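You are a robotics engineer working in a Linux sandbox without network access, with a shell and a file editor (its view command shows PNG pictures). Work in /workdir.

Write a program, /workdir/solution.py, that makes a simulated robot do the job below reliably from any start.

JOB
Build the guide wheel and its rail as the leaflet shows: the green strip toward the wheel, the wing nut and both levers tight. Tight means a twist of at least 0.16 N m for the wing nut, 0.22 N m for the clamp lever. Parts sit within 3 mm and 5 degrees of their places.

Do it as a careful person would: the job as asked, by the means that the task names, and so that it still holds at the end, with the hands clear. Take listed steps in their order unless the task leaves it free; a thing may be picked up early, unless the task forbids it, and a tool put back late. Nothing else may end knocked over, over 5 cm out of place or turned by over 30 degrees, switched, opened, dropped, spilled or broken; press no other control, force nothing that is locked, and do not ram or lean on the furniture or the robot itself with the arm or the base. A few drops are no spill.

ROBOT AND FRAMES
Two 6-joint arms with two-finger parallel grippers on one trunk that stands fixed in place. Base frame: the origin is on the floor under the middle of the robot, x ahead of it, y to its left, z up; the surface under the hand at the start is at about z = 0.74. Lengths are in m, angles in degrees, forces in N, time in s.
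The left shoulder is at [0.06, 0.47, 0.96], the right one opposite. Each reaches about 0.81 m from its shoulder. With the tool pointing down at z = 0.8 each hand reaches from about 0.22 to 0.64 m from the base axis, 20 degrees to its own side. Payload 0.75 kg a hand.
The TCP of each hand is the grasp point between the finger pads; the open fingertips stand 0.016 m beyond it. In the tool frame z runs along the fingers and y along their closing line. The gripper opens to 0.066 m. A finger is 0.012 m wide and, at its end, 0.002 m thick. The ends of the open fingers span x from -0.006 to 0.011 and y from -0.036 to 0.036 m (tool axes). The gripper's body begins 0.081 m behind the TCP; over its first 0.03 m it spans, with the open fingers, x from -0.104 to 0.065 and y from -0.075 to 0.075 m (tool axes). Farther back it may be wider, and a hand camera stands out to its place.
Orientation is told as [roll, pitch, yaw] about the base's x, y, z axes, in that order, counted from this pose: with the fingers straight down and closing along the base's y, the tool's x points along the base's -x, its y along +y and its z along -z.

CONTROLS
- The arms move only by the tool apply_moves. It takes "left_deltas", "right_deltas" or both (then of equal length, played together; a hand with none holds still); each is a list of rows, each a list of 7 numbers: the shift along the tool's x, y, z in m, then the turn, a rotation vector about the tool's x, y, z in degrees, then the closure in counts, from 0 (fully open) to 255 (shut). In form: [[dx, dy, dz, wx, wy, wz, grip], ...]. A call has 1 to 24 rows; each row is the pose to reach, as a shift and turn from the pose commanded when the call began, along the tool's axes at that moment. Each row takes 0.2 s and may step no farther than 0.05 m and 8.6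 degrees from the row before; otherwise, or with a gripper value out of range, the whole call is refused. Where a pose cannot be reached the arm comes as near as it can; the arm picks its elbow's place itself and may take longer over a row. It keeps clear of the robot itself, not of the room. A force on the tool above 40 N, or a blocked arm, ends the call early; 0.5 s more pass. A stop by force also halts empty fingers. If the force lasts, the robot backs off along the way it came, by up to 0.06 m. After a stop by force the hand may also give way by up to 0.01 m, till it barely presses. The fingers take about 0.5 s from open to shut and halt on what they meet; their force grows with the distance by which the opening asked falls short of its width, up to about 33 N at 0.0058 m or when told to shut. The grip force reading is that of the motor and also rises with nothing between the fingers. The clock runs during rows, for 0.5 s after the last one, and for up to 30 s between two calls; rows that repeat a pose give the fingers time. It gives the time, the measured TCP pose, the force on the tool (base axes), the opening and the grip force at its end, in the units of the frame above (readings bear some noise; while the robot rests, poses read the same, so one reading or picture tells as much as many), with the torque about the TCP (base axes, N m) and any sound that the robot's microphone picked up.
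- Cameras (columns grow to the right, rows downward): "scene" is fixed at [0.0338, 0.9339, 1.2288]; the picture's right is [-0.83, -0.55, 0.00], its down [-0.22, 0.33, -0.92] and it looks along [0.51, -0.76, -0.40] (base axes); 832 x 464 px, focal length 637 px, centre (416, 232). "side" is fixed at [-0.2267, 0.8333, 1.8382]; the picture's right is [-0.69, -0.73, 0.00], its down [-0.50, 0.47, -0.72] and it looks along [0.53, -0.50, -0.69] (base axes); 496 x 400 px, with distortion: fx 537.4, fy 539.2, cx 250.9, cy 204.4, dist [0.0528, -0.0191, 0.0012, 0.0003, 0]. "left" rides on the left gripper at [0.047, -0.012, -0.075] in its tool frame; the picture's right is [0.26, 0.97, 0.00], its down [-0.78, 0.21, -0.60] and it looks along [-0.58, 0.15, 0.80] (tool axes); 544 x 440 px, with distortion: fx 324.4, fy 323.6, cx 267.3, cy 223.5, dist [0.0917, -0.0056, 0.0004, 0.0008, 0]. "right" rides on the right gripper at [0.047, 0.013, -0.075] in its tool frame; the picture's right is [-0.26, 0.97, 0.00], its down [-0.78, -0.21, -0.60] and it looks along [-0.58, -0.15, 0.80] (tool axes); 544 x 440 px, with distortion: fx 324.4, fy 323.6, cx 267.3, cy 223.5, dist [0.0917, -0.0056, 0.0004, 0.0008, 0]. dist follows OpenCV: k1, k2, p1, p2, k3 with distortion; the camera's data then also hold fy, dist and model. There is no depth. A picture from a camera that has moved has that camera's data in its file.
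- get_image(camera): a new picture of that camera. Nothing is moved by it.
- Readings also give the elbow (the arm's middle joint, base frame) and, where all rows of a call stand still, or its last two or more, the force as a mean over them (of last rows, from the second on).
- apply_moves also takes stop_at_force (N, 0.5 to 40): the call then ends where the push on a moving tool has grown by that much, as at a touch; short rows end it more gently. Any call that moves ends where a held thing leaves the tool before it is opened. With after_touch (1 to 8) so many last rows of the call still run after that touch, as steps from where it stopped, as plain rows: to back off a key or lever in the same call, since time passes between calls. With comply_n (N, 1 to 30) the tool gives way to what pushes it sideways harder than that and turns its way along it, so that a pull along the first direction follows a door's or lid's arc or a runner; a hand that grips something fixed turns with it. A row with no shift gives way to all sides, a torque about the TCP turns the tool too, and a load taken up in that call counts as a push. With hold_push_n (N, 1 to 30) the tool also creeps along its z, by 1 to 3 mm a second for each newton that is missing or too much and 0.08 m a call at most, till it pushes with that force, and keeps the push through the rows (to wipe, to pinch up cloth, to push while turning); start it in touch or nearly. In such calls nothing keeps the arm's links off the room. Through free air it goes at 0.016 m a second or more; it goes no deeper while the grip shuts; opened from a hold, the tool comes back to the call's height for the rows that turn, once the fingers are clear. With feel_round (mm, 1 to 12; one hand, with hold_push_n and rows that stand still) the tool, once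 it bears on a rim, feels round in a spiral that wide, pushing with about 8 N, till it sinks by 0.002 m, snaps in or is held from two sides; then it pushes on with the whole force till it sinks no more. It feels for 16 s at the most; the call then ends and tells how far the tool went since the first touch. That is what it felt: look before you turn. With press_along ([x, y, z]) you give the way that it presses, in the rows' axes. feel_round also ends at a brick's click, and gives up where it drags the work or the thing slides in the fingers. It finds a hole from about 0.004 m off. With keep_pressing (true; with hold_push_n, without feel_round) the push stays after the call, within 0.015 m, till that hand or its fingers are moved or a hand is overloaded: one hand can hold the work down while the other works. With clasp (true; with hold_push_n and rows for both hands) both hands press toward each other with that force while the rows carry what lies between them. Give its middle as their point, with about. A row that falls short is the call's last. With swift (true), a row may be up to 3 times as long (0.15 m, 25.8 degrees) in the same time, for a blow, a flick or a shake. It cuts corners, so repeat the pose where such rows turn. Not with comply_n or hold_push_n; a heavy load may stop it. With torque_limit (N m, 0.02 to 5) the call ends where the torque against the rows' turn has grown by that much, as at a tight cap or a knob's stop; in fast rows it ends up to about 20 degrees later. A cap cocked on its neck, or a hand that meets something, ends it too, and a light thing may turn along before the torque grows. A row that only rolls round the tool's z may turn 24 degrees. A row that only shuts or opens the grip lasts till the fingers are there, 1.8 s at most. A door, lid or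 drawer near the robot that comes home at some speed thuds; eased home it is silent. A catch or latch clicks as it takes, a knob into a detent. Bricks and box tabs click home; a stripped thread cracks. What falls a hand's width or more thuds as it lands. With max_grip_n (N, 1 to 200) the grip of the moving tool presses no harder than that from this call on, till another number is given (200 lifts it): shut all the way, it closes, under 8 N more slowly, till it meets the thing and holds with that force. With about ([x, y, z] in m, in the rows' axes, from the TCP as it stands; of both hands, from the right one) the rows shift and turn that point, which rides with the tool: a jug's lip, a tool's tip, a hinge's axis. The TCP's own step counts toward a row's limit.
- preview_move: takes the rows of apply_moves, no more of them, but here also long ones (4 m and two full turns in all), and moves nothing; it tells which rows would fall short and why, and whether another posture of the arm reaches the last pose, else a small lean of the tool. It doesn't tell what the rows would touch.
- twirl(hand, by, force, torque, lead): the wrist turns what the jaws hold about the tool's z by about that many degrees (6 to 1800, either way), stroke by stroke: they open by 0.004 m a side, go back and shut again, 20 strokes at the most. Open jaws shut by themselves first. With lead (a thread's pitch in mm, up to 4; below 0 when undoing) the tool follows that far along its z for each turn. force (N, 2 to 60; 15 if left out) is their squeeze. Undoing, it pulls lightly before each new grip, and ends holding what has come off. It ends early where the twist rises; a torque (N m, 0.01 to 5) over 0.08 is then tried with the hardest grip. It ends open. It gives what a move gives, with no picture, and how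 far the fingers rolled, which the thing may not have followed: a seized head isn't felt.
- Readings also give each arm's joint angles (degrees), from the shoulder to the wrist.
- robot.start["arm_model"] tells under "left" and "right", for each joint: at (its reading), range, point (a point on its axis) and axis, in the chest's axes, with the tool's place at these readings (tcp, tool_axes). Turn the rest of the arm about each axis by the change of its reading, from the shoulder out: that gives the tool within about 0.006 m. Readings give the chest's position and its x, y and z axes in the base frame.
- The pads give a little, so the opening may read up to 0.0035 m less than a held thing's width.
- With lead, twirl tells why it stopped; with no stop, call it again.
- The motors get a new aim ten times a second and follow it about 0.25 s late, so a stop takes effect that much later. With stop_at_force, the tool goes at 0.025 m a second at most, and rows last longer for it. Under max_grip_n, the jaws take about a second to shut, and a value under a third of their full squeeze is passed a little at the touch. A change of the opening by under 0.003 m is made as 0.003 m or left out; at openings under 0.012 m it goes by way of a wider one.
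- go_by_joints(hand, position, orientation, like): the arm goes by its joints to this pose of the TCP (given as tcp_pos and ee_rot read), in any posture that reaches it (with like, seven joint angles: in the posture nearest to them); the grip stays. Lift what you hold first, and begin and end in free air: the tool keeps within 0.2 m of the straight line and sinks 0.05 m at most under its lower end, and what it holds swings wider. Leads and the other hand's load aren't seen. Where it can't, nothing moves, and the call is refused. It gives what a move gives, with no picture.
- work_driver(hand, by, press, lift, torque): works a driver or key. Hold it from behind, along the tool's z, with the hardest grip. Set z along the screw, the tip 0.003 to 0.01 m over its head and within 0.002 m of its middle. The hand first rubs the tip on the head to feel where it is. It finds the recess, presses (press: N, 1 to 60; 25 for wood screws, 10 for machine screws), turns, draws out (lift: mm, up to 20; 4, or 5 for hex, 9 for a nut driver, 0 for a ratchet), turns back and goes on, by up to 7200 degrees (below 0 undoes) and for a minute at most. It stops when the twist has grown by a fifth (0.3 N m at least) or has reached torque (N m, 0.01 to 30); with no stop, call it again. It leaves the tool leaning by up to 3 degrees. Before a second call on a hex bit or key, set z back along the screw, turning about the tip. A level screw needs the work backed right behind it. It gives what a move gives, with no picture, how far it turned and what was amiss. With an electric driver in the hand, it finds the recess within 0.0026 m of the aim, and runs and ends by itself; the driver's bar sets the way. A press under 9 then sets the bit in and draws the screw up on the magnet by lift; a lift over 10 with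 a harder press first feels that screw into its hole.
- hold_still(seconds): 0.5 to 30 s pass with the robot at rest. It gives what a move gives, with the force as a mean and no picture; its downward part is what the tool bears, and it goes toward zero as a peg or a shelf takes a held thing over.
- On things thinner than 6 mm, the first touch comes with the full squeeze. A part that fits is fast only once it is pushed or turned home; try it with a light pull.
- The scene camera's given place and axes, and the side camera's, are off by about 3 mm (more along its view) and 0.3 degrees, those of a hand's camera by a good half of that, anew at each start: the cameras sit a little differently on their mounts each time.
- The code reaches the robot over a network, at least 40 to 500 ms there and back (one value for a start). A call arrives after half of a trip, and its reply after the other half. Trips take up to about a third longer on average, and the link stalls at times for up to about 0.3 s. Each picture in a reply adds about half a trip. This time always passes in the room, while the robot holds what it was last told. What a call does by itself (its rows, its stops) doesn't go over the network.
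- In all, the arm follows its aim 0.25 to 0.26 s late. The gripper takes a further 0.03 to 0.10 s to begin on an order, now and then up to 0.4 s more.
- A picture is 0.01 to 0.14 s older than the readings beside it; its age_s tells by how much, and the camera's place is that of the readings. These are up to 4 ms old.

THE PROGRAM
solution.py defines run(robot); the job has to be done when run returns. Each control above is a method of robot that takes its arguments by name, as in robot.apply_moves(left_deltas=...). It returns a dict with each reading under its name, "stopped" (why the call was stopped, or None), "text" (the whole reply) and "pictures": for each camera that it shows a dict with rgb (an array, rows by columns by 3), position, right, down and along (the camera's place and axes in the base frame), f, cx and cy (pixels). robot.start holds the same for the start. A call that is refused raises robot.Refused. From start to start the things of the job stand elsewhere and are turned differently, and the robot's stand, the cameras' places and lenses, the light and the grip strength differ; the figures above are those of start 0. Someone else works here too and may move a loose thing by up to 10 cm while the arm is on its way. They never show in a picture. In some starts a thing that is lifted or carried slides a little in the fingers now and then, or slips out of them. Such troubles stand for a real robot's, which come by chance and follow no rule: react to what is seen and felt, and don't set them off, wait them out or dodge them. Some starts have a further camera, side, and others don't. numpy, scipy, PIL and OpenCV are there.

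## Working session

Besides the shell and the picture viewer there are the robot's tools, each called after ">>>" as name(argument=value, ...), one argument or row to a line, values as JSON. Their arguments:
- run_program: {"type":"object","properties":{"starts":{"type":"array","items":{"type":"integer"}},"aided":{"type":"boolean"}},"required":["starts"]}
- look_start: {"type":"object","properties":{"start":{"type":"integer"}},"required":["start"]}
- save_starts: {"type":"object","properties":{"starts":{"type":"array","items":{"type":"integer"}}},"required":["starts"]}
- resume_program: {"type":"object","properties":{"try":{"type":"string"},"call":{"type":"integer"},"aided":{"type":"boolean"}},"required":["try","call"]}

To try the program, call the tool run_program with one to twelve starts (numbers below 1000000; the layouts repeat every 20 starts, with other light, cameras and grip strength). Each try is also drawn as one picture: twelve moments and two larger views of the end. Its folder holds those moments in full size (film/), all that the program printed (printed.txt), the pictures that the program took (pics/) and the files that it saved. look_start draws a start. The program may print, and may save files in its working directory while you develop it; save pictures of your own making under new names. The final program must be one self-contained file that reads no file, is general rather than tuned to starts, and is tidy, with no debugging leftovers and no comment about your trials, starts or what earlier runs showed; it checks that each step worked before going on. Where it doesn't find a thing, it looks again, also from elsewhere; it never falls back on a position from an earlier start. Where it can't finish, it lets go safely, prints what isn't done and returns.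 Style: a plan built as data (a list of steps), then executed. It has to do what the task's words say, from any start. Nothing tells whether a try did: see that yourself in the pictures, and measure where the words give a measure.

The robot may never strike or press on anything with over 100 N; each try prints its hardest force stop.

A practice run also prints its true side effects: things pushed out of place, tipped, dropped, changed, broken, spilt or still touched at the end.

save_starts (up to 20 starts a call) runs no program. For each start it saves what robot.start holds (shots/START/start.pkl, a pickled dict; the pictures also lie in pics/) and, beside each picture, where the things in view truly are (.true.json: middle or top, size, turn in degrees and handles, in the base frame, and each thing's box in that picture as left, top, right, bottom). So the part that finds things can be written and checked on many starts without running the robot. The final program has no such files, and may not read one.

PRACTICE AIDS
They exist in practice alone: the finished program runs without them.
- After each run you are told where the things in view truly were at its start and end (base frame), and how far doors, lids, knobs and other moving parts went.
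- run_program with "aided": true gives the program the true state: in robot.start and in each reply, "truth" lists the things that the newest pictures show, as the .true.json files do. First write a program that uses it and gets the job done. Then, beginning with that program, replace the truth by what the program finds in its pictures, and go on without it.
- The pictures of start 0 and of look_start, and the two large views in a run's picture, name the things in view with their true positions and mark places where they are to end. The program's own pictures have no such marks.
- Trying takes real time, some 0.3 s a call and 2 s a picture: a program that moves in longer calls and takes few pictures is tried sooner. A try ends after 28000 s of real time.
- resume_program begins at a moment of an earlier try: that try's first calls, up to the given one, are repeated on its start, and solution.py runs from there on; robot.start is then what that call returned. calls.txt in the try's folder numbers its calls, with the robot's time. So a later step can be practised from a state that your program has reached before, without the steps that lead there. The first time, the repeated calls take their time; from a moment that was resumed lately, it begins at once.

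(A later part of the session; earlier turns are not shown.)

```bash
cd /workdir; cat src/f_room.py src/g_planner.py src/h_cell.py src/j_handling.py
```

```text
from e_parts import *  # DEV


# ---------------------------------------------------------------- room for the hand

def block(x0, x1, y0, y1, z0, z1, spacing=16):
    """Points on the faces of a box that is given in mm."""
    axes = [np.linspace(a, b, int((b - a) / spacing) + 2) for a, b in ((x0, x1), (y0, y1), (z0, z1))]
    grid = np.stack(np.meshgrid(*axes), -1).reshape(-1, 3)
    return grid[((grid == grid.min(0)) | (grid == grid.max(0))).any(1)] * MM


def finger_skin():
    """Points on one finger in tool axes, y counted from its inner face."""
    depth = np.r_[0, 3, 6:50:5, 56:96:10]
    x0, x1 = np.maximum(-1 - 0.36 * depth, -28), np.minimum(8.8 + 0.22 * depth, 25)
    thickness = np.minimum(1.8 + 0.46 * depth, 42)
    return np.vstack([np.c_[x0 + (x1 - x0) * across, thickness * out, 15.9 - depth]
                      for across in (0, 0.25, 0.5, 0.75, 1) for out in (0, 1)]) * MM


FINGER_SKIN = finger_skin()
BODY = np.vstack([block(-26, 26, -72, 72, -100, -78), block(-28, 28, -38, 38, -230, -100),
                  block(-112, -28, -24, 24, -140, -92), block(26, 52, -24, 24, -100, -88)])
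CAMERA_BOX = block(-10, 10, -10, 10, -20, 0, 10)
BODY_MARGIN = 4 * MM

POSTS = {"axle": np.array([0, 0, 128]) * MM, "left": np.array([105.1, 115.1, 81]) * MM,
         "right": np.array([105.1, -115.1, 81]) * MM}
FIXTURES = [*PLATE, Prism(circle(15, 12), 10, 24), Prism(circle(6, 12), 24, 109), Prism(circle(4.1, 12), 109, 128),
            *[Prism(circle(4.1, 12), 10, 81, at=pose(POSTS[side] * [1, 1, 0])) for side in HANDS]]
LEAFLET = [Prism([[-12, 0], [200, 0], [150, 280], [115, 280]], -240, 240, at=pose(R=rx(np.pi / 2)))]
STAND = [Prism(rectangle(-300, 205, -700, 700), 0, 835)]
BENCH_TOP = np.array([[-0.19, -0.68], [0.5, 0.68]])


class Thing:
    """A part, where it was last seen, and whether it has been fitted."""

    def __init__(self, kind, T):
        self.kind, self.pose, self.fitted = kind, T, False
        self.shape = SHAPES[kind]
        self.skin = np.vstack([prism.skin(6 * MM) for prism in self.shape])

    @property
    def middle(self):
        return put(self.pose, (self.skin.min(0) + self.skin.max(0)) / 2)


def hand_skin(arm, opening):
    """Points on a hand in tool axes, and the room that each should be given."""
    finger = FINGER_SKIN + [0, opening / 2, 0]
    points = np.vstack([finger, finger * [1, -1, 1], BODY, put(arm.mount, CAMERA_BOX)])
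    return points, BODY_MARGIN * (np.arange(len(points)) >= 2 * len(finger))


def gap(points, solids, margins=0.0, enough=0.03):
    """The least distance of points from solids, as far as it is under enough."""
    margins = np.broadcast_to(margins, len(points))
    low, high, least = points.min(0), points.max(0), enough
    for shape, T in solids:
        for prism in shape:
            centre, half = put(T, prism.centre), np.abs(T[:3, :3]) @ prism.half + max(least, 0) + BODY_MARGIN
            if (centre - half < high).all() and (centre + half > low).all():
                near = (np.abs(points - centre) < half).all(1)
                if near.any():
                    least = min(least, (prism.distance(put(inv(T), points[near])) - margins[near]).min())
    return least


class Room:
    """What stands on and round the bench."""

    def __init__(self, plate, leaflet):
        self.plate, self.leaflet, self.things = plate, leaflet, []

    def parts(self, *left_out):
        return [(thing.shape, thing.pose) for thing in self.things if thing not in left_out]

    def solids(self, *left_out):
        return [(FIXTURES, self.plate), (LEAFLET, self.leaflet), (STAND, np.eye(4)), *self.parts(*left_out)]

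    def over(self, post, height):
        """The point on a post's axis at a height above the bench."""
        return put(self.plate, [*POSTS[post][:2], height])

    def on_bench(self, points, inset=0.0):
        local = put(inv(self.plate), points)[..., :2]
        return ((local > BENCH_TOP[0] + inset) & (local < BENCH_TOP[1] - inset)).all()

    def clearance(self, skin, tool, solids, enough=0.01):
        """A hand's distance from the solids and the bench."""
        points = put(tool, skin[0])
        return gap(points, solids, skin[1], min((points[:, 2] - skin[1]).min() - self.plate[2, 3], enough))
from f_room import *  # DEV
from collections import namedtuple  # DEV


# ---------------------------------------------------------------- choosing grasps

PAD = np.array([3, 0, 6]) * MM
Grasp = namedtuple("Grasp", "hold width opening cost family")
Place = namedtuple("Place", "kind post seat")
Move = namedtuple("Move", "arm grasp goal")


def pinch(height, azimuth, lean, aside=0):
    """The tool's pose in a part's frame, with the middle of the pads at a height (mm) on its axis or beside it."""
    R = leaning(azimuth * DEG, lean * DEG)
    return pose(UP * height * MM + R @ ([0, aside * MM, 0] - PAD), R)


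def grasps(width, heights, leans, best, azimuths=None, aside=(0,), play=(26, 12), frame=np.eye(4), toll=0,
           lenience=15, fits=True):
    """Pinches of a part, the first heights and plays being the better; those that fit it alike share a family."""
    return [Grasp(frame @ pinch(height, azimuth, lean, offset), width * MM, min((width + room) * MM, JAW),
                  toll + 0.6 * i + 1.2 * j + ((lean - best) / lenience) ** 2,
                  fits and (height, lean, offset, azimuths and azimuth))
            for i, height in enumerate(heights) for j, room in enumerate(play) for lean in leans
            for offset in aside for azimuth in azimuths or range(0, 360, 10)]


LEANS = range(15, 56, 5)
ENDWAYS = (-20, -10, 0, 10, 20, 160, 170, 180, 190, 200)
SIDEWAYS = rx(-np.pi / 2)
GRASPS = {
    "bush": grasps(31.7, [14, 16], LEANS, 30),
    "disc": grasps(30, [38, 45], LEANS, 25),
    "tyre": grasps(18.4, [28, 33, 38], LEANS, 30, aside=(-44.6, 44.6), play=[18]),
    "hub": grasps(51.8, [38], LEANS, 25, play=[14]),
    "bearing": grasps(31.4, [20], LEANS, 25),
    "spacer": grasps(23.8, [13.5], LEANS, 25),
    "nut": grasps(24, [13.5], LEANS, 20, ENDWAYS)
    + grasps(47.2, [25], range(0, 51, 10), 10, (90, 270), play=[18], toll=1, fits=False)
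    + [grasp for x in (-18, 18) for grasp in grasps(6, [23], range(0, 51, 10), 10, ENDWAYS, play=[14],
                                                    frame=pose([x * MM, 0, 0]), toll=2, fits=False)],
    "sleeve": grasps(32.7, [28, 38], LEANS, 25),
    "rail": grasps(35, [14], range(0, 51, 10), 10, (0, 180), frame=pose([0, 4.3 * MM, 0]), fits=False),
    "lever": grasps(31.6, [10], range(45, 61, 5), 50, [-90], play=[18])
    + [grasp for side in (1, -1) for rise in (0, 4) for skew in (0, -10, 10, -20, 20) for grasp in grasps(
        30 + abs(skew) / 4, [0, -5, 5], side * np.arange(35, 146, 5), 85 * side, [-90 * side], lenience=30,
        frame=pose([0, rise * MM, 16 * MM], ry(skew * DEG)), toll=rise / 4 + abs(skew) / 12, fits=False)]
    + grasps(43, [0, 5], range(0, 56, 5), 10, ENDWAYS, frame=pose([0, 0, 21.5 * MM], SIDEWAYS), toll=0.5, fits=False)
    + grasps(9, [5, 9], range(0, 56, 5), 10, ENDWAYS, frame=pose([0.032, 0, 0.0385], SIDEWAYS), toll=1.5, fits=False),
}
WEIGHTS = {"disc": 5.0, "tyre": 2.0, "hub": 1.0, "sleeve": 1.0, "rail": 3.3}
THREADED = ("nut", "lever")
SWING = 30 * DEG
HOVER = 22 * MM
DETOUR = 2.5


def backed(T, distance):
    return T @ pose([0, 0, -distance])


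def approach(tool):
    """The poses by which the open hand comes to a grasp; it looks from the first."""
    return [backed(raised(tool, 14 * MM), 60 * MM), raised(tool, 14 * MM), tool]


def let_go(grasp):
    """The opening that frees a part."""
    return min(grasp.opening, grasp.width + max((grasp.opening - grasp.width) / 2, 9 * MM))


def strain(q):
    """How awkward postures are: stretched out, with a straight wrist, twisted far or near a joint's end."""
    beyond = np.maximum(q - JOINT_HIGH, JOINT_LOW - q).max(-1) / DEG
    _, _, elbow, twist, bend, roll = np.moveaxis(q / DEG, -1, 0)
    cost = ((np.minimum(elbow + 55, 0) / 11) ** 2 + (np.minimum(bend - 28, 0) / 14) ** 2
            + 0.6 * (twist / 90) ** 2 + 0.3 * (roll / 120) ** 2 + (np.maximum(beyond + 8, 0) / 4) ** 2)
    return np.where(beyond < 0, cost, np.inf)


def follow(arm, poses):
    """The strain of passing through poses, for one run of poses or many side by side."""
    q = postures(arm.shoulder, np.array(poses)) - arm.errors[:6]
    smooth = (np.abs(np.diff(q, axis=0)) < 50 * DEG).all((0, -1))
    return np.where(smooth, strain(q).max(0), np.inf)


def cheapest(options, extra, bound=np.inf):
    """The least total cost and its option, of (cost, option) pairs whose extra cost is worked out on demand."""
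    best = (bound, None)
    for cost, option in sorted(options, key=lambda pair: pair[0]):
        if cost >= best[0]:
            break
        total = cost + extra(option)
        if total < best[0]:
            best = total, option
    return best


class Planner:
    """Finds an arm, a grasp and, where need be, a stop on the bench that get a part to its place."""

    def __init__(self, room, arms, thing, ahead=()):
        self.room, self.thing = room, thing
        self.solids = room.solids(thing) + list(ahead)
        self.arms, self.grasps = list(arms.values()), GRASPS[thing.kind]
        self.holds = np.array([grasp.hold for grasp in self.grasps])
        self.tolls = np.array([grasp.cost for grasp in self.grasps])
        self.far_ends = {}

    def crowding(self, arm, poses, opening, solids):
        """The cost of passing close to things with the hand; what lies under it may be closer."""
        skin, least = hand_skin(arm, opening), np.inf
        for tool in poses:
            least = min(least, self.room.clearance(skin, raised(tool, 3 * MM), solids))
            if least < 1.5 * MM:
                return np.inf
        return (max(6 * MM - least, 0) / (2 * MM)) ** 2

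    def with_strain(self, T, costs):
        """Costs by arm and grasp, with the strain of grasping the part at pose T added."""
        axes = T[2, :3] @ self.holds[:, :3, :3]
        costs = np.where((axes[:, 2] < -0.45) & (np.abs(axes[:, 1]) < 0.25), costs + 10 * axes[:, 1] ** 2, np.inf)
        for row, arm in zip(costs, self.arms):
            hopeful = np.isfinite(row)
            row[hopeful] += follow(arm, approach(T @ self.holds[hopeful]))
        return costs

    def with_crowding(self, T, costs, bound=np.inf, wanted=1):
        """Costs by arm and grasp, with crowding at pose T added, for as many of the cheapest as are wanted."""
        totals, solids = np.full(costs.shape, np.inf), [(self.thing.shape, T), *self.solids]
        for i in zip(*np.unravel_index(np.argsort(costs, axis=None)[:600], costs.shape)):
            if costs[i] >= bound or (totals <= costs[i] + 0.2).sum() >= wanted:
                break
            grasp = self.grasps[i[1]]
            poses = approach(T @ grasp.hold)[::-1]
            totals[i] = costs[i] + self.crowding(self.arms[i[0]], poses, grasp.opening, solids)
        return totals

    def choice(self, costs, goal=None):
        """The least of the costs, and the move that goes with it."""
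        i, j = np.unravel_index(costs.argmin(), costs.shape)
        return costs[i, j], Move(self.arms[i], self.grasps[j], goal) if costs[i, j] < np.inf else None

    def fitting(self, arm, place, grasp):
        """Cost and seated pose of the best way down a post."""
        goals = np.array([pose(self.room.over(place.post, place.seat), rz(a * DEG)) for a in range(0, 360, 10)])
        tools, tip = goals @ grasp.hold, POSTS[place.post][2] - place.seat
        last = raised(goals @ pose(R=rz(-SWING)) @ grasp.hold, tip - 5 * MM) if place.kind in THREADED else tools
        poses = np.array([raised(tools, tip + HOVER), raised(tools, tip), *approach(last)[::-1]])
        cost, i = cheapest(zip(follow(arm, poses), range(len(goals))),
                           lambda i: self.crowding(arm, poses[2:, i], let_go(grasp), self.solids))
        return cost, None if i is None else goals[i]

    def onward(self, T, place):
        """Costs of going from pose T straight to a place, by arm and grasp, but for the crowding at T."""
        if place not in self.far_ends:
            families = {grasp.family: grasp for grasp in self.grasps if grasp.family}
            ends = [{family: self.fitting(arm, place, grasp)[0] for family, grasp in families.items()}
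                    for arm in self.arms]
            self.far_ends[place] = np.array([[end.get(grasp.family, np.inf) for grasp in self.grasps] for end in ends])
        return self.with_strain(T, self.tolls + self.far_ends[place])

    def takings(self, wanted=1):
        """Costs of the easiest ways to take the part as it lies."""
        T = self.thing.pose
        return self.with_crowding(T, self.with_strain(T, np.tile(self.tolls, (len(self.arms), 1))), wanted=wanted)

    def spots(self):
        """Poses on the bench where the part, lying as it does, has room all round."""
        thing = self.thing
        turns = range(0, 360, 30) if thing.kind in THREADED or tilt_of(thing.pose) > 0.5 else range(0, 360, 60)
        resting = moved(thing.pose, [*-thing.middle[:2], 0])
        for x, y, turn in itertools.product((-0.125, -0.04, 0.05), np.arange(-0.48, 0.49, 0.06), turns):
            T = pose([*put(self.room.plate, [x, y, 0])[:2], 0], rz(turn * DEG)) @ resting
            points = put(T, thing.skin[::3])
            if self.room.on_bench(points) and gap(points, self.solids, enough=0.02) >= 0.02:
                yield T

    def staging(self, goals, onward=None, bound=np.inf):
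        """The best move that lays the part at one of the goals, counting the costs of going on from there."""
        takings, best, options = self.takings(40), (bound, None), []
        for T in goals:
            there, later = self.with_strain(T, takings), onward(T) if onward else np.zeros(1)
            options.append((there.min() + later.min(), len(options), T, there, later))
        for tried, (rough, _, T, there, later) in enumerate(sorted(options)):
            if rough >= best[0] - 0.1 * tried:
                break
            later = self.with_crowding(T, later, best[0] - there.min()).min() if onward else 0
            if later < best[0]:
                cost, move = self.choice(self.with_crowding(T, there, best[0] - later), T)
                best = min(best, (cost + later, move), key=lambda pair: pair[0])
        return best if best[1] else (np.inf, None)

    def next_move(self, place):
        """A move straight to the place, or else one that leaves the part better placed on the bench."""
        best = self.choice(self.with_crowding(self.thing.pose, self.onward(self.thing.pose, place)))
        if best[0] > DETOUR + 1:
            cost, move = self.staging(self.spots(), lambda T: self.onward(T, place), best[0] - DETOUR)
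            best = (cost + DETOUR, move) if move else best
        return best
from g_planner import *  # DEV


# ---------------------------------------------------------------- moving about the bench

PARK = np.array([0.3, 0.45, 1.0])
PASSING = 20 * MM
SWEEP = np.array([0.7, 0.7, 0.5, 0.2, 0.25, 0.1])
SHOULDER = np.eye(6)[1]
LIFTS = sorted(itertools.product(np.array([0, 7, 15, 28]) * DEG, repeat=2), key=sum)


def bearing(arm, point):
    return np.arctan2(*(point - arm.shoulder)[1::-1])


class Cell:
    """The robot at its bench: it moves the arms clear of things, and looks."""

    def __init__(self, robot):
        self.rig = Rig(robot)
        self.arms = self.rig.arms
        scene = Shot(robot.start["pictures"]["scene"])
        plate = plate_guess(scene)[1]
        self.room = Room(plate, leaflet_guess(scene, plate)[1])
        self.calibration = Calibration(self.arms, plate)

    def look(self, arm):
        self.rig.call("hold_still", seconds=0.5)
        shot = Shot(self.rig.call("get_image", camera=arm.side)["pictures"][arm.side], arm.camera_at(arm.q)[0])
        shot.hide_fingers(arm.tool, arm.opening)
        return shot

    def leeway(self, arm, corners):
        """By how much the hand and its load clear things, beyond what is asked, on a way through joint readings."""
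        points, margins = hand_skin(arm, arm.opening)
        if arm.thing:
            carried_points = put(arm.held, arm.thing.skin)
            points, margins = np.vstack([points, carried_points]), np.r_[margins, 0 * carried_points[:, 0]]
        tools = np.array([arm.tool_at(q) for a, b in itertools.pairwise(corners)
                          for q in np.linspace(a, b, int(np.linalg.norm(SWEEP * (b - a)) / 0.02) + 2)])
        solids = self.room.solids(arm.thing)
        gaps = np.array([self.room.clearance((points, margins), T, solids, PASSING) for T in tools])
        gone = np.r_[0, np.cumsum(np.linalg.norm(np.diff(tools[:, :3, 3], axis=0), axis=1))]
        asked = np.minimum(PASSING, np.minimum(gaps[0] + 0.2 * gone, gaps[-1] + 0.2 * (gone[-1] - gone)))
        return (gaps - asked).min() + 2 * MM

    def travel(self, arm, goal):
        """Goes to a tool pose by the joints, with the shoulder raised on the way as far as it takes."""
        q = arm.joints_for(goal)
        ways = [[arm.aim, arm.aim - first * SHOULDER, q - last * SHOULDER, q] for first, last in LIFTS]
        shortfall, way = cheapest([(0, way) for way in ways], lambda way: max(-self.leeway(arm, way), 0), 0.8 * PASSING)
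        if way is None:
            raise Trouble(f"the {arm.side} arm has no free way")
        for a, b in itertools.pairwise(way):
            for q in np.linspace(a, b, int(np.ceil(np.abs(b - a).max() / (75 * DEG))) + 1)[1:]:
                arm.go(q)

    def park(self, arm):
        place = pose(PARK * [1, arm.sign, 1], TOOL_DOWN)
        if np.abs(twist_to(arm.tool, place)[3:]).max() > 0.05:
            self.travel(arm, place)

    def call_up(self, arm, goal):
        """Sends one arm to a tool pose, with the other one out of its way."""
        for other in self.arms.values():
            if other is not arm:
                self.park(other)
        self.travel(arm, goal)
from h_cell import *  # DEV


# ---------------------------------------------------------------- taking, laying and threading parts

STRIDE = 12 * MM
PRESS = 8 * MM
HOME = 2.5 * MM
MIDDLE = np.zeros(3)
TRIES = np.array([[0, 0, 0], [0, 0, 0], [1, 1, 0], [-1, -1, 0], [1, -1, 0], [-1, 1, 0], [0, 0, 0]]) * 1.3 * MM


class Handler(Cell):
    """Takes parts up, lays them down and threads them on posts."""

    def fit(self, shot, thing, guess, doubt, search):
        return Fit(shot, thing.shape, guess, doubt, search, [(FIXTURES, self.room.plate), *self.room.parts(thing)])

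    def sight(self, arm, thing, guess, doubt, search):
        return self.fit(self.look(arm), thing, guess, doubt, search)

    def check_lying(self, arm, thing):
        """Makes sure of a loose part's pose from close by."""
        fit = self.sight(arm, thing, thing.pose, spread([0.3, 0.3, 5] if thing.kind != "lever" else 4, [4, 4, 1.5]), 10)
        if fit.score < 0.3:
            raise Trouble(f"the {thing.kind} is not where it was")
        thing.pose = fit.pose

    def check_hold(self, arm):
        """Makes sure of how a part sits in the fingers."""
        axes = np.kron(np.eye(2), arm.tool[:3, :3])
        fit = self.sight(arm, arm.thing, arm.tool @ arm.held, axes @ spread([1, 2, 1], [1.5, 0.7, 1.5]) @ axes.T, 6)
        arm.held = inv(arm.tool) @ fit.pose

    def come_to(self, arm, thing, grasp):
        """Sets the open fingers round a part."""
        self.check_lying(arm, thing)
        arm.jaws(grasp.opening)
        arm.creep(approach(thing.pose @ grasp.hold)[1], PAD, 15 * MM)
        self.check_lying(arm, thing)
        tool = thing.pose @ grasp.hold
        arm.creep(raised(tool, 7 * MM), PAD)
        for _ in range(4):
            arm.creep(tool, PAD)
            if np.linalg.norm(put(tool, PAD) - put(arm.tool, PAD)) < 2.5 * MM:
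                return
        raise Trouble(f"the fingers do not get round the {thing.kind}")

    def shut(self, arm, thing, grasp):
        arm.jaws(0)
        if not -4.5 * MM < arm.opening - grasp.width < 3.5 * MM:
            raise Trouble(f"the fingers do not hold the {thing.kind} as they should")
        arm.thing, arm.held = thing, inv(arm.tool) @ thing.pose
        arm.held[1, 3] -= put(arm.held @ grasp.hold, PAD)[1]

    def take(self, thing, move):
        arm, grasp = move.arm, move.grasp
        self.call_up(arm, approach(thing.pose @ grasp.hold)[0])
        self.come_to(arm, thing, grasp)
        self.shut(arm, thing, grasp)
        arm.load = WEIGHTS.get(thing.kind, 0)
        arm.slide(raised(arm.tool, 30 * MM), 8 * MM)
        self.check_hold(arm)

    def release(self, arm, grasp):
        """Eases off, lets go and backs away."""
        arm.load, tool = 0, arm.tool
        arm.go(arm.q)
        arm.thing.pose, arm.thing = tool @ arm.held, None
        arm.jaws(let_go(grasp))
        for T in approach(tool)[1::-1]:
            arm.go(arm.joints_for(T))
        arm.jaws(JAW)

    def lay(self, move):
        arm, thing = move.arm, move.arm.thing
        tool = move.goal @ move.grasp.hold
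        self.travel(arm, raised(tool, 30 * MM))
        self.check_hold(arm)
        lowest = min(put(tool @ arm.held, thing.skin)[:, 2].min(), put(tool, FINGER_SKIN)[:, 2].min() - 2 * MM)
        tool = raised(tool, self.room.plate[2, 3] - lowest)
        arm.creep(raised(tool, 8 * MM), PAD, 8 * MM)
        arm.slide(raised(tool, -1 * MM), 3 * MM)
        self.release(arm, move.grasp)
        thing.pose = moved(move.goal, (thing.middle - put(move.goal @ inv(thing.pose), thing.middle)) * [1, 1, 0])
        self.check_lying(arm, thing)

    def heights(self, holes, seated):
        """How far a held part is over its seated pose. holes tells for each hand the point that it answers for."""
        return {arm: (put(arm.tool @ arm.held, hole) - put(seated, hole))[2] for arm, hole in holes.items()}

    def bring(self, holes, goal, count=2):
        self.rig.play({arm: arm.line(goal @ inv(arm.held), count=count) for arm in holes})

    def check_holds(self, holes):
        for arm in holes:
            self.check_hold(arm)

    def sink(self, holes, seated, height, enough):
        """Lowers a held part toward a height, and feels round for the hole wherever it stays higher than enough."""
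        self.bring(holes, raised(seated, height), 3)
        for arm in holes:
            if self.heights(holes, seated)[arm] > enough:
                arm.feel_round()
        return max(self.heights(holes, seated).values()) <= enough

    def enter(self, holes, seated, tip):
        """Gets a part that is held over its posts onto their tips."""
        for aside in TRIES:
            self.check_holds(holes)
            for above in (14 * MM, 8 * MM, 3 * MM):
                goal = moved(seated, aside + UP * (tip + above))
                self.bring(holes, goal)
                for arm, hole in holes.items():
                    arm.allow_for(goal @ inv(arm.held), put(arm.held, hole))
            if self.sink(holes, moved(seated, aside), tip - PRESS, tip - 2.2 * MM):
                return
            self.bring(holes, raised(seated, tip + HOVER), 8)
        raise Trouble("a part does not go onto its post")

    def lower(self, holes, seated):
        """Takes a part down its posts to its seat."""
        setbacks = 0
        while (height := max(self.heights(holes, seated).values())) > HOME:
            setbacks += not self.sink(holes, seated, max(height - STRIDE, -5 * MM), max(height - 4 * MM, HOME))
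            if setbacks > 2:
                raise Trouble("a part does not go down its post")

    def offer(self, arm, place, grasp):
        """Carries a part over its post; returns its seated pose and the height of the post's tip over that."""
        cost, seated = Planner(self.room, self.arms, arm.thing).fitting(arm, place, grasp)
        tip = POSTS[place.post][2] - place.seat
        self.travel(arm, raised(seated, tip + HOVER) @ grasp.hold)
        return seated, tip

    def thread(self, arm, place, grasp):
        thing = arm.thing
        seated, tip = self.offer(arm, place, grasp)
        self.enter({arm: MIDDLE}, seated, tip)
        self.lower({arm: MIDDLE}, seated)
        self.release(arm, grasp)
        thing.pose, thing.fitted = seated, True
        self.sight(arm, thing, seated, spread([1, 1, 5], [1, 1, 3]), 8)
```

```bash
cd /workdir; cat src/k_rail.py src/l_screws.py dev/xr.py dev/xp.py dev/lg dev/pics.py dev/viz.py; cat solution.py
```

```text
from j_handling import *  # DEV


# ---------------------------------------------------------------- the rail

RAIL_SEAT = 52 * MM
RAIL_TIP = POSTS["left"][2] - RAIL_SEAT
ACROSS = rz(np.pi / 2)


def end_grasp(arm, lean):
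    """A pinch near the arm's own end of the rail, with the fingers leaning toward its middle."""
    hold = pose([arm.sign * 133 * MM, 4.3 * MM, 0]) @ pinch(13.5, 90 + 90 * arm.sign, lean)
    return Grasp(hold, 35 * MM, 56 * MM, ((lean - 25) / 15) ** 2, False)


def entry(roll):
    """The height over its seat that the rail gets down to while it is rolled."""
    return max(RAIL_TIP - 2.5 * MM - (9.2 * np.cos(roll) - 8.2) * MM / (np.sin(roll) + 1e-9), -3 * MM)


class RailFitter(Handler):
    """Lays the rail ready in front of the wheel, and lifts it onto the studs with both hands."""

    def rail_way(self, lying, goal):
        """The rail's poses from where it lies, over the wheel, to above the studs."""
        over = [pose(put(self.room.plate, [x, 0, 0.165]), goal[:3, :3]) for x in (-0.06, 0.06)]
        corners = [raised(lying, 30 * MM), raised(lying, 0.14), *over, raised(goal, RAIL_TIP + HOVER)]
        return [T for a, b in itertools.pairwise(corners) for T in between(a, b, 12 * MM)]

    def rail_plan(self, rail, lying):
        """Cost, grasps and roll: where the studs are far off, the rail is rolled toward the robot as far as need be."""
        seated = self.room.plate @ pose([POSTS["left"][0], 0, RAIL_SEAT], ACROSS)
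        planner = Planner(self.room, self.arms, rail)
        for roll in np.arange(0, 27, 1.5) * DEG:
            goal = seated @ pose(R=rx(-roll))
            way = np.array([lying, *self.rail_way(lying, goal), raised(goal, max(entry(roll), 0))])
            found = {arm: cheapest([(grasp.cost + follow(arm, way @ grasp.hold), grasp)
                                    for grasp in (end_grasp(arm, lean) for lean in range(20, 56, 5))],
                                   lambda grasp: planner.crowding(arm, approach(lying @ grasp.hold), grasp.opening,
                                                                  planner.solids))
                     for arm in self.arms.values()}
            total = sum(cost for cost, _ in found.values())
            if total < np.inf:
                return total + roll / DEG, {arm: grasp for arm, (_, grasp) in found.items()}, roll, seated
        return np.inf, None, None, seated

    def stage_rail(self, rail):
        goals = [self.room.plate @ pose([-0.135, y, 0], ACROSS) for y in (0, -0.03, 0.03, -0.06, 0.06)]
        cost, move = Planner(self.room, self.arms, rail).staging(goals[:1])
        self.take(rail, move)
        self.lay(move)

    def lift_rail(self, rail):
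        cost, grasps, roll, seated = self.rail_plan(rail, rail.pose)
        for arm, grasp in grasps.items():
            self.travel(arm, approach(rail.pose @ grasp.hold)[0])
        seen = {}
        for arm, grasp in grasps.items():
            self.come_to(arm, rail, grasp)
            seen[arm] = rail.pose
        for arm, grasp in grasps.items():
            rail.pose = seen[arm]
            self.shut(arm, rail, grasp)
            arm.load = WEIGHTS["rail"] / 2
        self.rig.play({arm: between(arm.tool, raised(arm.tool, 30 * MM), 0, 4) for arm in grasps})
        for arm in grasps:
            self.check_hold(arm)
        goal = seated @ pose(R=rx(-roll))
        way = np.array(self.rail_way(rail.pose, goal))
        self.rig.play({arm: way @ inv(arm.held) for arm in grasps})
        return grasps, roll, seated

    def check_holds(self, holes):
        """Two hands on the rail have to agree on where it is lengthwise."""
        super().check_holds(holes)
        poses = {arm: arm.tool @ arm.held for arm in holes}
        middle = np.mean([T[:3, 3] for T in poses.values()], 0)
        for arm, T in poses.items():
            arm.held = arm.held @ pose([put(inv(T), middle)[0], 0, 0])

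    def seat_rail(self, rail, grasps, roll, seated):
        goal = seated @ pose(R=rx(-roll))
        holes = {arm: np.array([arm.sign * HOLE, 0, 0]) for arm in grasps}
        self.enter(holes, goal, RAIL_TIP)
        level = np.array([raised(seated, RAIL_TIP - PRESS), seated])
        for arm, grasp in grasps.items():
            if follow(arm, level @ grasp.hold) == np.inf:
                self.release(arm, grasp)
                del holes[arm]
        if holes:
            self.bring(holes, level[0], 4)
            self.lower(holes, seated)
        for arm in holes:
            self.release(arm, grasps[arm])
        rail.pose, rail.fitted = seated, True
        for arm in grasps:
            self.sight(arm, rail, seated, spread([3, 1, 0.3], [1, 1, 3]), 8)
from k_rail import *  # DEV


# ---------------------------------------------------------------- the wing nut and the levers

PITCH = 1.25 * MM
FORK_OPENING = 33 * MM
FORK_START, FORK_END = -70 * DEG, 160 * DEG
NUT_RUBS, NUT_TIGHT = 0.2, 0.8
HANDLE_HEIGHT, HANDLE_HALF = 38.5 * MM, 12 * MM
CRANK_STEP = 20 * DEG
LEVER_RUBS, LEVER_TIGHT = 0.2, 0.55
Crank = namedtuple("Crank", "radius lean depth")
CRANKS = [(((50 - radius) / 10) ** 2 + (lean / 30) ** 2 + (10 - depth) / 3, Crank(radius * MM, lean * DEG, depth * MM))
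          for radius in range(30, 51, 4) for lean in range(15, 61, 3) for depth in (10, 7, 4, 1)]


def fingertip(crank):
    """The point between the shut fingers that is kept level with a lever's handle."""
    return np.array([3.5 * MM, 0, 15.9 * MM - crank.depth])


class Fitter(RailFitter):
    """Starts the nut and the levers on their threads, runs them down and tightens them."""

    def start_thread(self, arm, place, grasp):
        """Sets a part on its post, turns it a little, and lets go once a light pull does not lift it."""
        thing, holes = arm.thing, {arm: MIDDLE}
        seated, tip = self.offer(arm, place, grasp)
        turned = seated @ pose(R=rz(-SWING))
        for _ in range(3):
            self.enter(holes, seated, tip)
            arm.play(between(raised(seated, tip - PRESS), raised(turned, tip - PRESS), 0, 8) @ inv(arm.held))
            height = self.heights(holes, seated)[arm]
            self.bring(holes, raised(turned, height + 10 * MM), 4)
            if self.heights(holes, seated)[arm] < height + 3 * MM:
                self.release(arm, grasp)
                thing.pose, thing.fitted = raised(turned, height), True
                return
            self.bring(holes, raised(turned, tip + HOVER), 4)
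            arm.play(between(raised(turned, tip + HOVER), raised(seated, tip + HOVER), 0, 8) @ inv(arm.held))
        raise Trouble(f"the {thing.kind} does not take its thread")

    def check_screw(self, arm, thing, place):
        """Sees how far a part on its thread is turned, and returns its height over its seat."""
        shot = self.look(arm)
        fits = [self.fit(shot, thing, thing.pose @ pose(R=rz(turn)), spread([0.3, 0.3, 20], [1, 1, 2]), 8)
                for turn in np.arange(0, 180 if thing.kind == "nut" else 360, 30) * DEG]
        fit = max(fits, key=lambda fit: fit.support)
        if fit.score < 0.25:
            raise Trouble(f"the {thing.kind} is not seen on its post")
        height = fit.pose[2, 3] - self.room.plate[2, 3]
        thing.pose = pose(self.room.over(place.post, height), rz(yaw_of(fit.pose)))
        return height - place.seat

    def nearest_arm(self, point):
        return min(self.arms.values(), key=lambda arm: np.linalg.norm(point - arm.shoulder))

    def turn_nut(self, nut, place):
        """Turns the wing nut by half turns, with the half open fingers as a fork on its wings."""
        arm = self.nearest_arm(nut.pose[:3, 3])
        azimuth = bearing(arm, nut.pose[:3, 3])

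        def fork(lean):
            return backed(pose(nut.pose[:3, 3] + UP * 6 * MM, leaning(azimuth, lean)), 16 * MM)

        lean = min(np.arange(10, 36, 2) * DEG, key=lambda lean: follow(arm, [fork(lean)]) + (lean / (10 * DEG)) ** 2)
        self.call_up(arm, backed(fork(lean), 30 * MM))
        self.check_screw(arm, nut, place)
        arm.creep(backed(fork(lean), 8 * MM), PAD)
        for _ in range(24):
            for _ in range(4):
                arm.creep(fork(lean), PAD)
                if np.linalg.norm(put(fork(lean), PAD) - put(arm.tool, PAD)) < 2 * MM:
                    break
            left = self.check_screw(arm, nut, place)
            rest = arm.aim[5]
            arm.roll(FORK_START + (azimuth - yaw_of(nut.pose) - FORK_START) % np.pi)
            arm.jaws(FORK_OPENING)
            twist = 0
            while arm.aim[5] - rest < FORK_END - DEG and twist < NUT_TIGHT:
                step = 3 * DEG if twist > NUT_RUBS else np.pi if left > 2.5 * MM else 15 * DEG
                arm.roll(min(step, rest + FORK_END - arm.aim[5]))
                twist = -arm.torque @ arm.tool[:3, 2]
            arm.roll(-15 * DEG)
            arm.jaws(JAW)
            arm.roll(rest - arm.aim[5])
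            if twist >= NUT_TIGHT:
                break
        arm.slide(backed(fork(lean), 30 * MM))
        if twist < NUT_TIGHT or abs(self.check_screw(arm, nut, place)) > HOME:
            raise Trouble("the wing nut does not get tight on its seat")

    def crank_pose(self, arm, lever, crank, angle):
        point = lever.pose[:3, 3] + rz(angle) @ [crank.radius, 0, HANDLE_HEIGHT]
        return pose(point, leaning(bearing(arm, lever.pose[:3, 3]), crank.lean)) @ pose(-fingertip(crank))

    def best_crank(self, arm, lever, angle):
        """How the shut fingers best stand beside a lever, at an angle round it."""
        planner = Planner(self.room, self.arms, lever)
        solids = planner.solids + [(lever.shape[:2], raised(lever.pose, 2 * MM))]
        tools = [self.crank_pose(arm, lever, crank, angle) for _, crank in CRANKS]
        costs = follow(arm, [tools]) + [cost for cost, _ in CRANKS]
        i = cheapest(zip(costs, range(len(tools))), lambda i: planner.crowding(arm, [tools[i]], 0, solids) / 2)[1]
        if i is None:
            raise Trouble("the fingers cannot get round a lever")
        return CRANKS[i][1]

    def crank_round(self, arm, lever):
        """Pushes a lever's handle clockwise with the shut fingers, for a turn or two; tells whether it got tight."""
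        angle = yaw_of(lever.pose) + 2.5 * CRANK_STEP
        cranks = [self.best_crank(arm, lever, angle - i * CRANK_STEP) for i in range(18)]
        start = self.crank_pose(arm, lever, cranks[0], angle)
        self.travel(arm, raised(start, 30 * MM))
        arm.jaws(0)
        for above in (20 * MM, 8 * MM, 0):
            arm.creep(raised(start, above), fingertip(cranks[0]))
        gone, twist = 0, 0
        while gone < 2.1 * 2 * np.pi and twist < LEVER_TIGHT:
            gone += CRANK_STEP / 4 if twist > LEVER_RUBS else CRANK_STEP
            index, part = divmod(gone / CRANK_STEP + 1e-6, 1)
            crank = Crank(*np.array([cranks[int(index + i) % 18] for i in (0, 1)]).T @ [1 - part, part])
            arm.slide(raised(self.crank_pose(arm, lever, crank, angle - gone), -PITCH * gone / (2 * np.pi)), 8 * MM)
            outward = (put(arm.tool, fingertip(crank)) - lever.pose[:3, 3]) * [1, 1, 0]
            twist = arm.push(fingertip(crank), np.cross(unit(outward), UP)) * np.linalg.norm(outward)
            self.note(arm, lever, crank, angle - gone, outward, twist)  # DEV
        arm.slide(self.crank_pose(arm, lever, crank, np.arctan2(outward[1], outward[0]) + CRANK_STEP / 2), 8 * MM)
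        arm.slide(raised(arm.tool, 30 * MM), 10 * MM)
        arm.jaws(JAW)
        return twist >= LEVER_TIGHT

    def turn_lever(self, lever, place):
        arm, tight = self.nearest_arm(lever.pose[:3, 3]), False
        views = [backed(pose(lever.pose[:3, 3] + UP * 50 * MM, leaning(bearing(arm, lever.pose[:3, 3]), lean * DEG)), 0.06)
                 for lean in range(10, 51, 5)]
        view = views[np.argmin(follow(arm, [views]) + np.arange(len(views)) / 2)]
        for _ in range(8):
            self.call_up(arm, view)
            if abs(self.check_screw(arm, lever, place)) < HOME and tight:
                return
            tight = self.crank_round(arm, lever)
        raise Trouble("a lever does not get tight on its seat")
"dev wrapper round the real classes"
from harness import *
import importlib,glob,os,json
TOP=sorted(os.path.basename(f)[:-3] for f in glob.glob('/workdir/src/?_*.py'))[-1]
M=importlib.import_module(TOP); globals().update({k:v for k,v in vars(M).items() if not k.startswith('__')})
from viz import draw,sheet,save
from xp import Counting,truth,layout,viewpoint,VIEWS
from xq import tguess
PICS=[]; LOG=[]; JOINTS=[0]
def log(*a): LOG.append(' '.join(map(str,a)))
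def rep(arm,tag,goal=None):
    r=arm.rig.robot.last; h=arm.side; T=arm.tool; goal=arm.tool_at(arm.aim) if goal is None else goal
    log('%-10s'%tag,h[0],'n%d t%.0f'%(arm.rig.robot.n,r['clock']),'tcp',(T[:3,3]*1e3).round(1),'err',(twist_to(goal,T)[3:]*1e3).round(1),(twist_to(goal,T)[:3]/DEG).round(1),'F',r[h+'_force'],'T',r[h+'_torque'],'w',r[h+'_grip_width'],r['stopped'] or '',*[l for l in r['text'].split('\n') if 'sound' in l or 'heard' in l])
_move=Rig.move
def move(self,arms,control,**k):
    who=sys._getframe(1); names=[]
    while who and len(names)<6: names.append(who.f_code.co_name); who=who.f_back
    tag=next((n for n in names if n not in('play','slide','send','creep','go','bring')),'')
    try: return _move(self,arms,control,**k)
    finally:
        for a in arms:
            if control=='go_by_joints': log('go        ',a.side[0],'n%d'%self.robot.n,(a.q/DEG).round(),'like',np.round(k['like']),np.round(k['position'],3),self.robot.last['stopped'] or '')
            else:
                rep(a,tag)
                if JOINTS[0]: LOG[-1]+=' dq %s way %s trim %s'%((a.q-a.aim)/DEG,''.join('+' if w>0 else '-' for w in a.way),(a.trim*1e3).round(1))
                if a.thing: LOG[-1]+=' part %s'%((a.tool@a.held)[:3,3]*1e3-[0,0,740]).round(1)
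Rig.move=move
_Fit=Fit.__init__
def fit_init(self,shot,shape,guess,cov,search,others=(),start=None):
    _Fit(self,shot,shape,guess,cov,search,others,start)
    name=[k for k,v in SHAPES.items() if v is shape]
    if name and not getattr(shot,'quiet',0):
        tw=twist_to(guess,self.pose); im=draw(shot,[(shape,self.pose)],1); who=next(n for n in (sys._getframe(i).f_code.co_name for i in range(1,6)) if n not in ('fit','sight','<listcomp>'))
        if who=='check_screw': return
        cv2.putText(im,'%d %s %s %.2f/%d'%(len(PICS),who,name[0],self.score,self.count),(4,16),0,.6,(255,255,0),2); PICS.append(im)
        log('   see',len(PICS)-1,who,name[0],'%.2f/%d'%(self.score,self.count),(tw[:3]/DEG).round(1),(tw[3:]*1e3).round(1),'sd',(np.sqrt(np.diag(self.covariance))[3:]*1e3).round(2),'at',(self.pose[:3,3]*1e3).round(1))
Fit.__init__=fit_init
def dump(cols=5):
    open('log.txt','w').write('\n'.join(LOG)+'\n')
    pickle.dump(PICS,open('pics.pkl','wb'))
def checkpoint(cell,name):
    rig=cell.rig; r=rig.robot; rig.call('hold_still',seconds=.5); rig.robot=None
    pickle.dump((r.n,cell),open(name+'.pkl','wb')); rig.robot=r; print('checkpoint',name,'call',r.n); log('checkpoint',name,r.n)
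def restore(robot,path,cls=None):
    n,cell=pickle.load(open('/workdir/runs/'+path+'.pkl','rb')); cell.rig.robot=Counting(robot,n)
    if cls: cell.__class__=cls
    for t in cell.room.things: t.shape=SHAPES[t.kind]
    return cell
def calibrate(cell):
    st=cell.rig.robot.start; cal=cell.calibration; o=[]
    for h,arm in cell.arms.items(): cal.check_fingers(arm,st['pictures'][h])
    for h,arm in cell.arms.items():
        for v in VIEWS:
            T=viewpoint(arm,put(cal.plate,[.05,0,0]),*v); T=raised(T,max(0,.935-T[2,3]))
            for k in range(8):
                if np.isfinite(follow(arm,[T])): break
                T=moved(T,-.02*unit((T[:3,3]-arm.shoulder)*[1,1,0]))
            else: o.append('skip'); continue
            cell.call_up(arm,T); f=cal.check_plate(arm,cell.look(arm)); o.append('%.2f/%d'%(f.score,f.count)); cell.room.plate=cal.plate
    log(*o); log(cal.plate[:3,3]*1e3,yaw_of(cal.plate)/DEG)
def cheat(cell):
    for k,ts in truth(layout()).items():
        for t in ts:
            if k in SHAPES: cell.room.things.append(Thing(k,tguess(cell.calibration,t)))
PLACES=[Place(k,p,z*MM) for k,p,z in [('bush','axle',24),('disc','axle',38),('tyre','axle',41.3),('hub','axle',57),('bearing','axle',88),('spacer','axle',104),('nut','axle',117),
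 ('sleeve','left',10),('sleeve','right',10),('lever','left',68),('lever','right',68)]]
def fetch(cell,p):
    for i in range(3):
        (c,m),t=min([(Planner(cell.room,cell.arms,t).next_move(p),t) for t in cell.room.things if t.kind==p.kind and not t.fitted],key=lambda r:r[0][0])
        log('PLAN',p,c,m and (m.arm.side,m.grasp.family,m.grasp.width,m.goal is not None and m.goal[:3,3]))
        cell.take(t,m)
        if m.goal is None: return m
        cell.lay(m)
SHOTS=[]
_look=Cell.look
def look(self,arm):
    sh=_look(self,arm); who=[sys._getframe(i).f_code.co_name for i in (1,2,3)]
    SHOTS.append(dict(n=self.rig.robot.n,who=who,side=arm.side,q=arm.q.copy(),opening=arm.opening,camera=sh.camera,tool=arm.tool,lens=(sh.focal,sh.centre,sh.lens),png=cv2.imencode('.png',sh.rgb)[1],
        thing=arm.thing and arm.thing.kind,held=None if arm.held is None else arm.held.copy(),plate=self.room.plate.copy(),things=[(t.kind,t.pose.copy(),t.fitted) for t in self.room.things]))
    return sh
Cell.look=look
def unshot(d):
    f,c,l=d['lens']; sh=Shot(dict(rgb=cv2.imdecode(d['png'],1),f=f[0],fy=f[1],cx=c[0],cy=c[1],dist=l),d['camera']); sh.hide_fingers(d['tool'],d['opening']); sh.d=d; return sh
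def shots_of(run): return pickle.load(open('/workdir/runs/'+run+'/shots.pkl','rb'))
_dump=dump
def dump():
    open('log.txt','w').write('\n'.join(LOG)+'\n'); pickle.dump([cv2.imencode('.jpg',p)[1] for p in PICS],open('pics.pkl','wb')); pickle.dump(SHOTS,open('shots.pkl','wb'))

_feel=Arm.feel_round
def feel(self):
    b=self.tool@self.held; _call=self.rig.call; out=[]
    def call(c,**k):
        r=_call(c,**k)
        if 'feel_round' in k: out.append((r['stopped'],((self.tool@self.held)[:3,3]-b[:3,3])*1e3))
        return r
    self.rig.call=call
    try: _feel(self)
    finally: del self.rig.call
    log('FEEL',self.side,out[0][1].round(1),(out[0][0] or '')[30:90],'then',((self.tool@self.held)[:3,3]-b[:3,3])*1e3)
Arm.feel_round=feel

def note(self,arm,lever,crank,angle,outward,twist):
    LOG.pop(); az=bearing(arm,lever.pose[:3,3]); tip=put(arm.tool,fingertip(crank))
    log('crank n%d aim %4.0f at %4.0f r %.0f/%.0f lean %.0f d %.0f z %.1f twist %.2f'%(arm.rig.robot.n,wrap(angle-az)/DEG,wrap(np.arctan2(outward[1],outward[0])-az)/DEG,np.linalg.norm(outward)*1e3,crank.radius*1e3,crank.lean/DEG,crank.depth*1e3,(tip[2]-lever.pose[2,3]-HANDLE_HEIGHT)*1e3,twist),arm.force)
Fitter.note=note
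_cs=Fitter.check_screw
def cs(self,arm,thing,place):
    try: h=_cs(self,arm,thing,place)
    finally:
        sh=unshot(SHOTS[-1]); im=draw(sh,[(thing.shape,thing.pose)],1); cv2.putText(im,'%d screw'%len(PICS),(4,16),0,.6,(255,255,0),2); PICS.append(im)
    log('   screw',len(PICS)-1,'left %.1f'%(h*1e3),'yaw %.0f rel %.0f'%(yaw_of(thing.pose)/DEG,wrap(yaw_of(thing.pose)-bearing(arm,thing.pose[:3,3]))/DEG)); return h
Fitter.check_screw=cs
"experiment helpers"
from harness import *
from d_calibration import *
import json,os
def snap(arm):
    arm.rig.call('hold_still',seconds=0.5)
    p=arm.rig.call('get_image',camera=arm.side)['pictures'][arm.side]
    sh=Shot(p,arm.camera_at(arm.q)[0]); sh.hide_fingers(arm.tool,arm.opening); sh.picture=p; sh.tool=arm.tool; sh.q=arm.q.copy(); sh.side=arm.side; sh.opening=arm.opening
    return sh
def bearing_of(arm,p): d=p[:2]-arm.shoulder[:2]; return np.arctan2(d[1],d[0])
def viewpoint(arm,target,az,lean,roll,dist,ray=(-.36,0,.93)):
    R=leaning(bearing_of(arm,target)+az*DEG,lean*DEG)@rz(roll*DEG)
    return pose(target-R@(arm.mount[:3,3]*[1,0,1]+dist*unit(ray)),R)
def goto(arm,T):
    arm.go(arm.joints_for(T,arm.q))
def park(arm): goto(arm,pose([.3,arm.sign*.45,1.0],TOOL_DOWN))
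VIEWS=[(0,10,0,.38),(55,25,0,.34),(-55,25,0,.34),(0,30,70,.33),(0,30,-70,.33),(0,40,0,.34),(30,35,-30,.3),(-30,35,30,.3)]
def calibrate(rig):
    st=rig.robot.start; cal=Calibration(rig.arms,plate_guess(Shot(st['pictures']['scene']))[1]); o=[]
    for h,arm in rig.arms.items(): cal.check_fingers(arm,st['pictures'][h])
    park(rig.arms['right'])
    for h,arm in rig.arms.items():
        for v in VIEWS:
            T=viewpoint(arm,put(cal.plate,[.05,0,0]),*v); T=raised(T,max(0,.935-T[2,3]))
            for k in range(8):
                if arm.solutions(T): break
                T=moved(T,-.02*unit((T[:3,3]-arm.shoulder)*[1,1,0]))
            else: o.append('skip'); continue
            goto(arm,T); f=cal.check_plate(arm,snap(arm)); o.append('%.2f/%d'%(f.score,f.count))
        park(arm)
    print(*o); print(cal.plate[:3,3]*1e3,yaw_of(cal.plate)/DEG)
    return cal
class Counting:
    def __init__(s,robot,n=0): s.__dict__.update(r=robot,n=n,start=robot.start,Refused=robot.Refused,last=None)
    def __getattr__(s,name):
        def f(**k):
            s.n+=1; r=getattr(s.r,name)(**k)
            if 'left_tcp_pos' in r: s.last=r
            return r
        return f
def checkpoint(rig,name,**things):
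    r=rig.robot; rig.call('hold_still',seconds=.5); rig.robot=None
    pickle.dump((r.n,rig,things),open(name+'.pkl','wb')); rig.robot=r; print('checkpoint',name,'call',r.n)
def restore(robot,path):
    n,rig,things=pickle.load(open('/workdir/runs/'+path+'.pkl','rb')); rig.robot=Counting(robot,n); return rig,things
def truth(layout):
    T={}
    for t in json.load(open(f'/workdir/shots/{layout%20}/pics/000_scene.true.json'))['things']: T.setdefault(t['name'].split()[-1],[]).append(t)
    return T
def layout(): return int(os.path.basename(os.getcwd()).split('start')[1].split('_')[0])
#!/bin/bash
# compact log view: lg RUN [sed range]
sed 's/ T \[[^]]*\]//; s/  */ /g; s/\[ /[/g; s/ \]/]/g' /workdir/runs/$1/log.txt | sed -n "${2:-1,\$}p" | cut -c1-200
import sys,pickle,cv2,numpy as np
from viz import sheet
P=pickle.load(open('/workdir/runs/'+sys.argv[1]+'/pics.pkl','rb')); a=sys.argv[2:]
P=[p if p.ndim==3 else cv2.imdecode(p,1) for p in P]
cols=int(a[0]); sc=float(a[1]); idx=[j for x in a[2:] for j in (range(int(x.split('-')[0]),min(int(x.split('-')[1])+1,len(P))) if '-' in x else [int(x)])] or range(len(P))
sheet([cv2.resize(P[i],None,fx=sc,fy=sc,interpolation=cv2.INTER_AREA if sc<1 else cv2.INTER_CUBIC) for i in idx],cols)
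from harness import *
from c_vision import *
import glob,os,json
from cam import load,save
def draw(shot,items,s=2,sigma=1):
    im=cv2.resize(shot.rgb,None,fx=s,fy=s,interpolation=cv2.INTER_CUBIC)
    for shape,T in items:
        P,D,K=outline(shape,T,shot.camera[:3,3]); seen,sl,off,w=match(shot,P,D,K,sigma)
        for p,ww in zip(shot.project(P[seen]),w): cv2.circle(im,tuple(((p+.5)*s*16-8).astype(int)),16,(0,255,255) if ww>.3 else (255,0,255),-1,cv2.LINE_AA,4)
    return im
def sheet(ims,cols,name='/workdir/out/a.png'):
    ims=list(ims)
    while len(ims)%cols: ims.append(ims[0]*0)
    save(name,np.vstack([np.hstack(ims[k:k+cols]) for k in range(0,len(ims),cols)]))
def picfiles(run): return [f for f in sorted(glob.glob(f'/workdir/runs/{run}/pics/*.png'),key=lambda x:int(os.path.basename(x).split('_')[0])) if not os.path.basename(f).startswith('000_')]
class Fake:
    Refused=Exception
    def __init__(s,start): s.start=start
import sys; sys.path.insert(0,'/workdir/dev')
from xr import *
def run(robot):
    try:
        cell=restore(robot,'033_start0/engaged',Fitter); p,m,seated,tip=cell.keep; a=m.arm; t=a.thing
        cell.release(a,m.grasp); t.pose=raised(seated,tip-6*MM); t.fitted=True; cell.keep=(t,p); checkpoint(cell,'free')
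        cell.turn_lever(t,p); checkpoint(cell,'tight')
    except Trouble as e: print(e)
    finally: dump()
```

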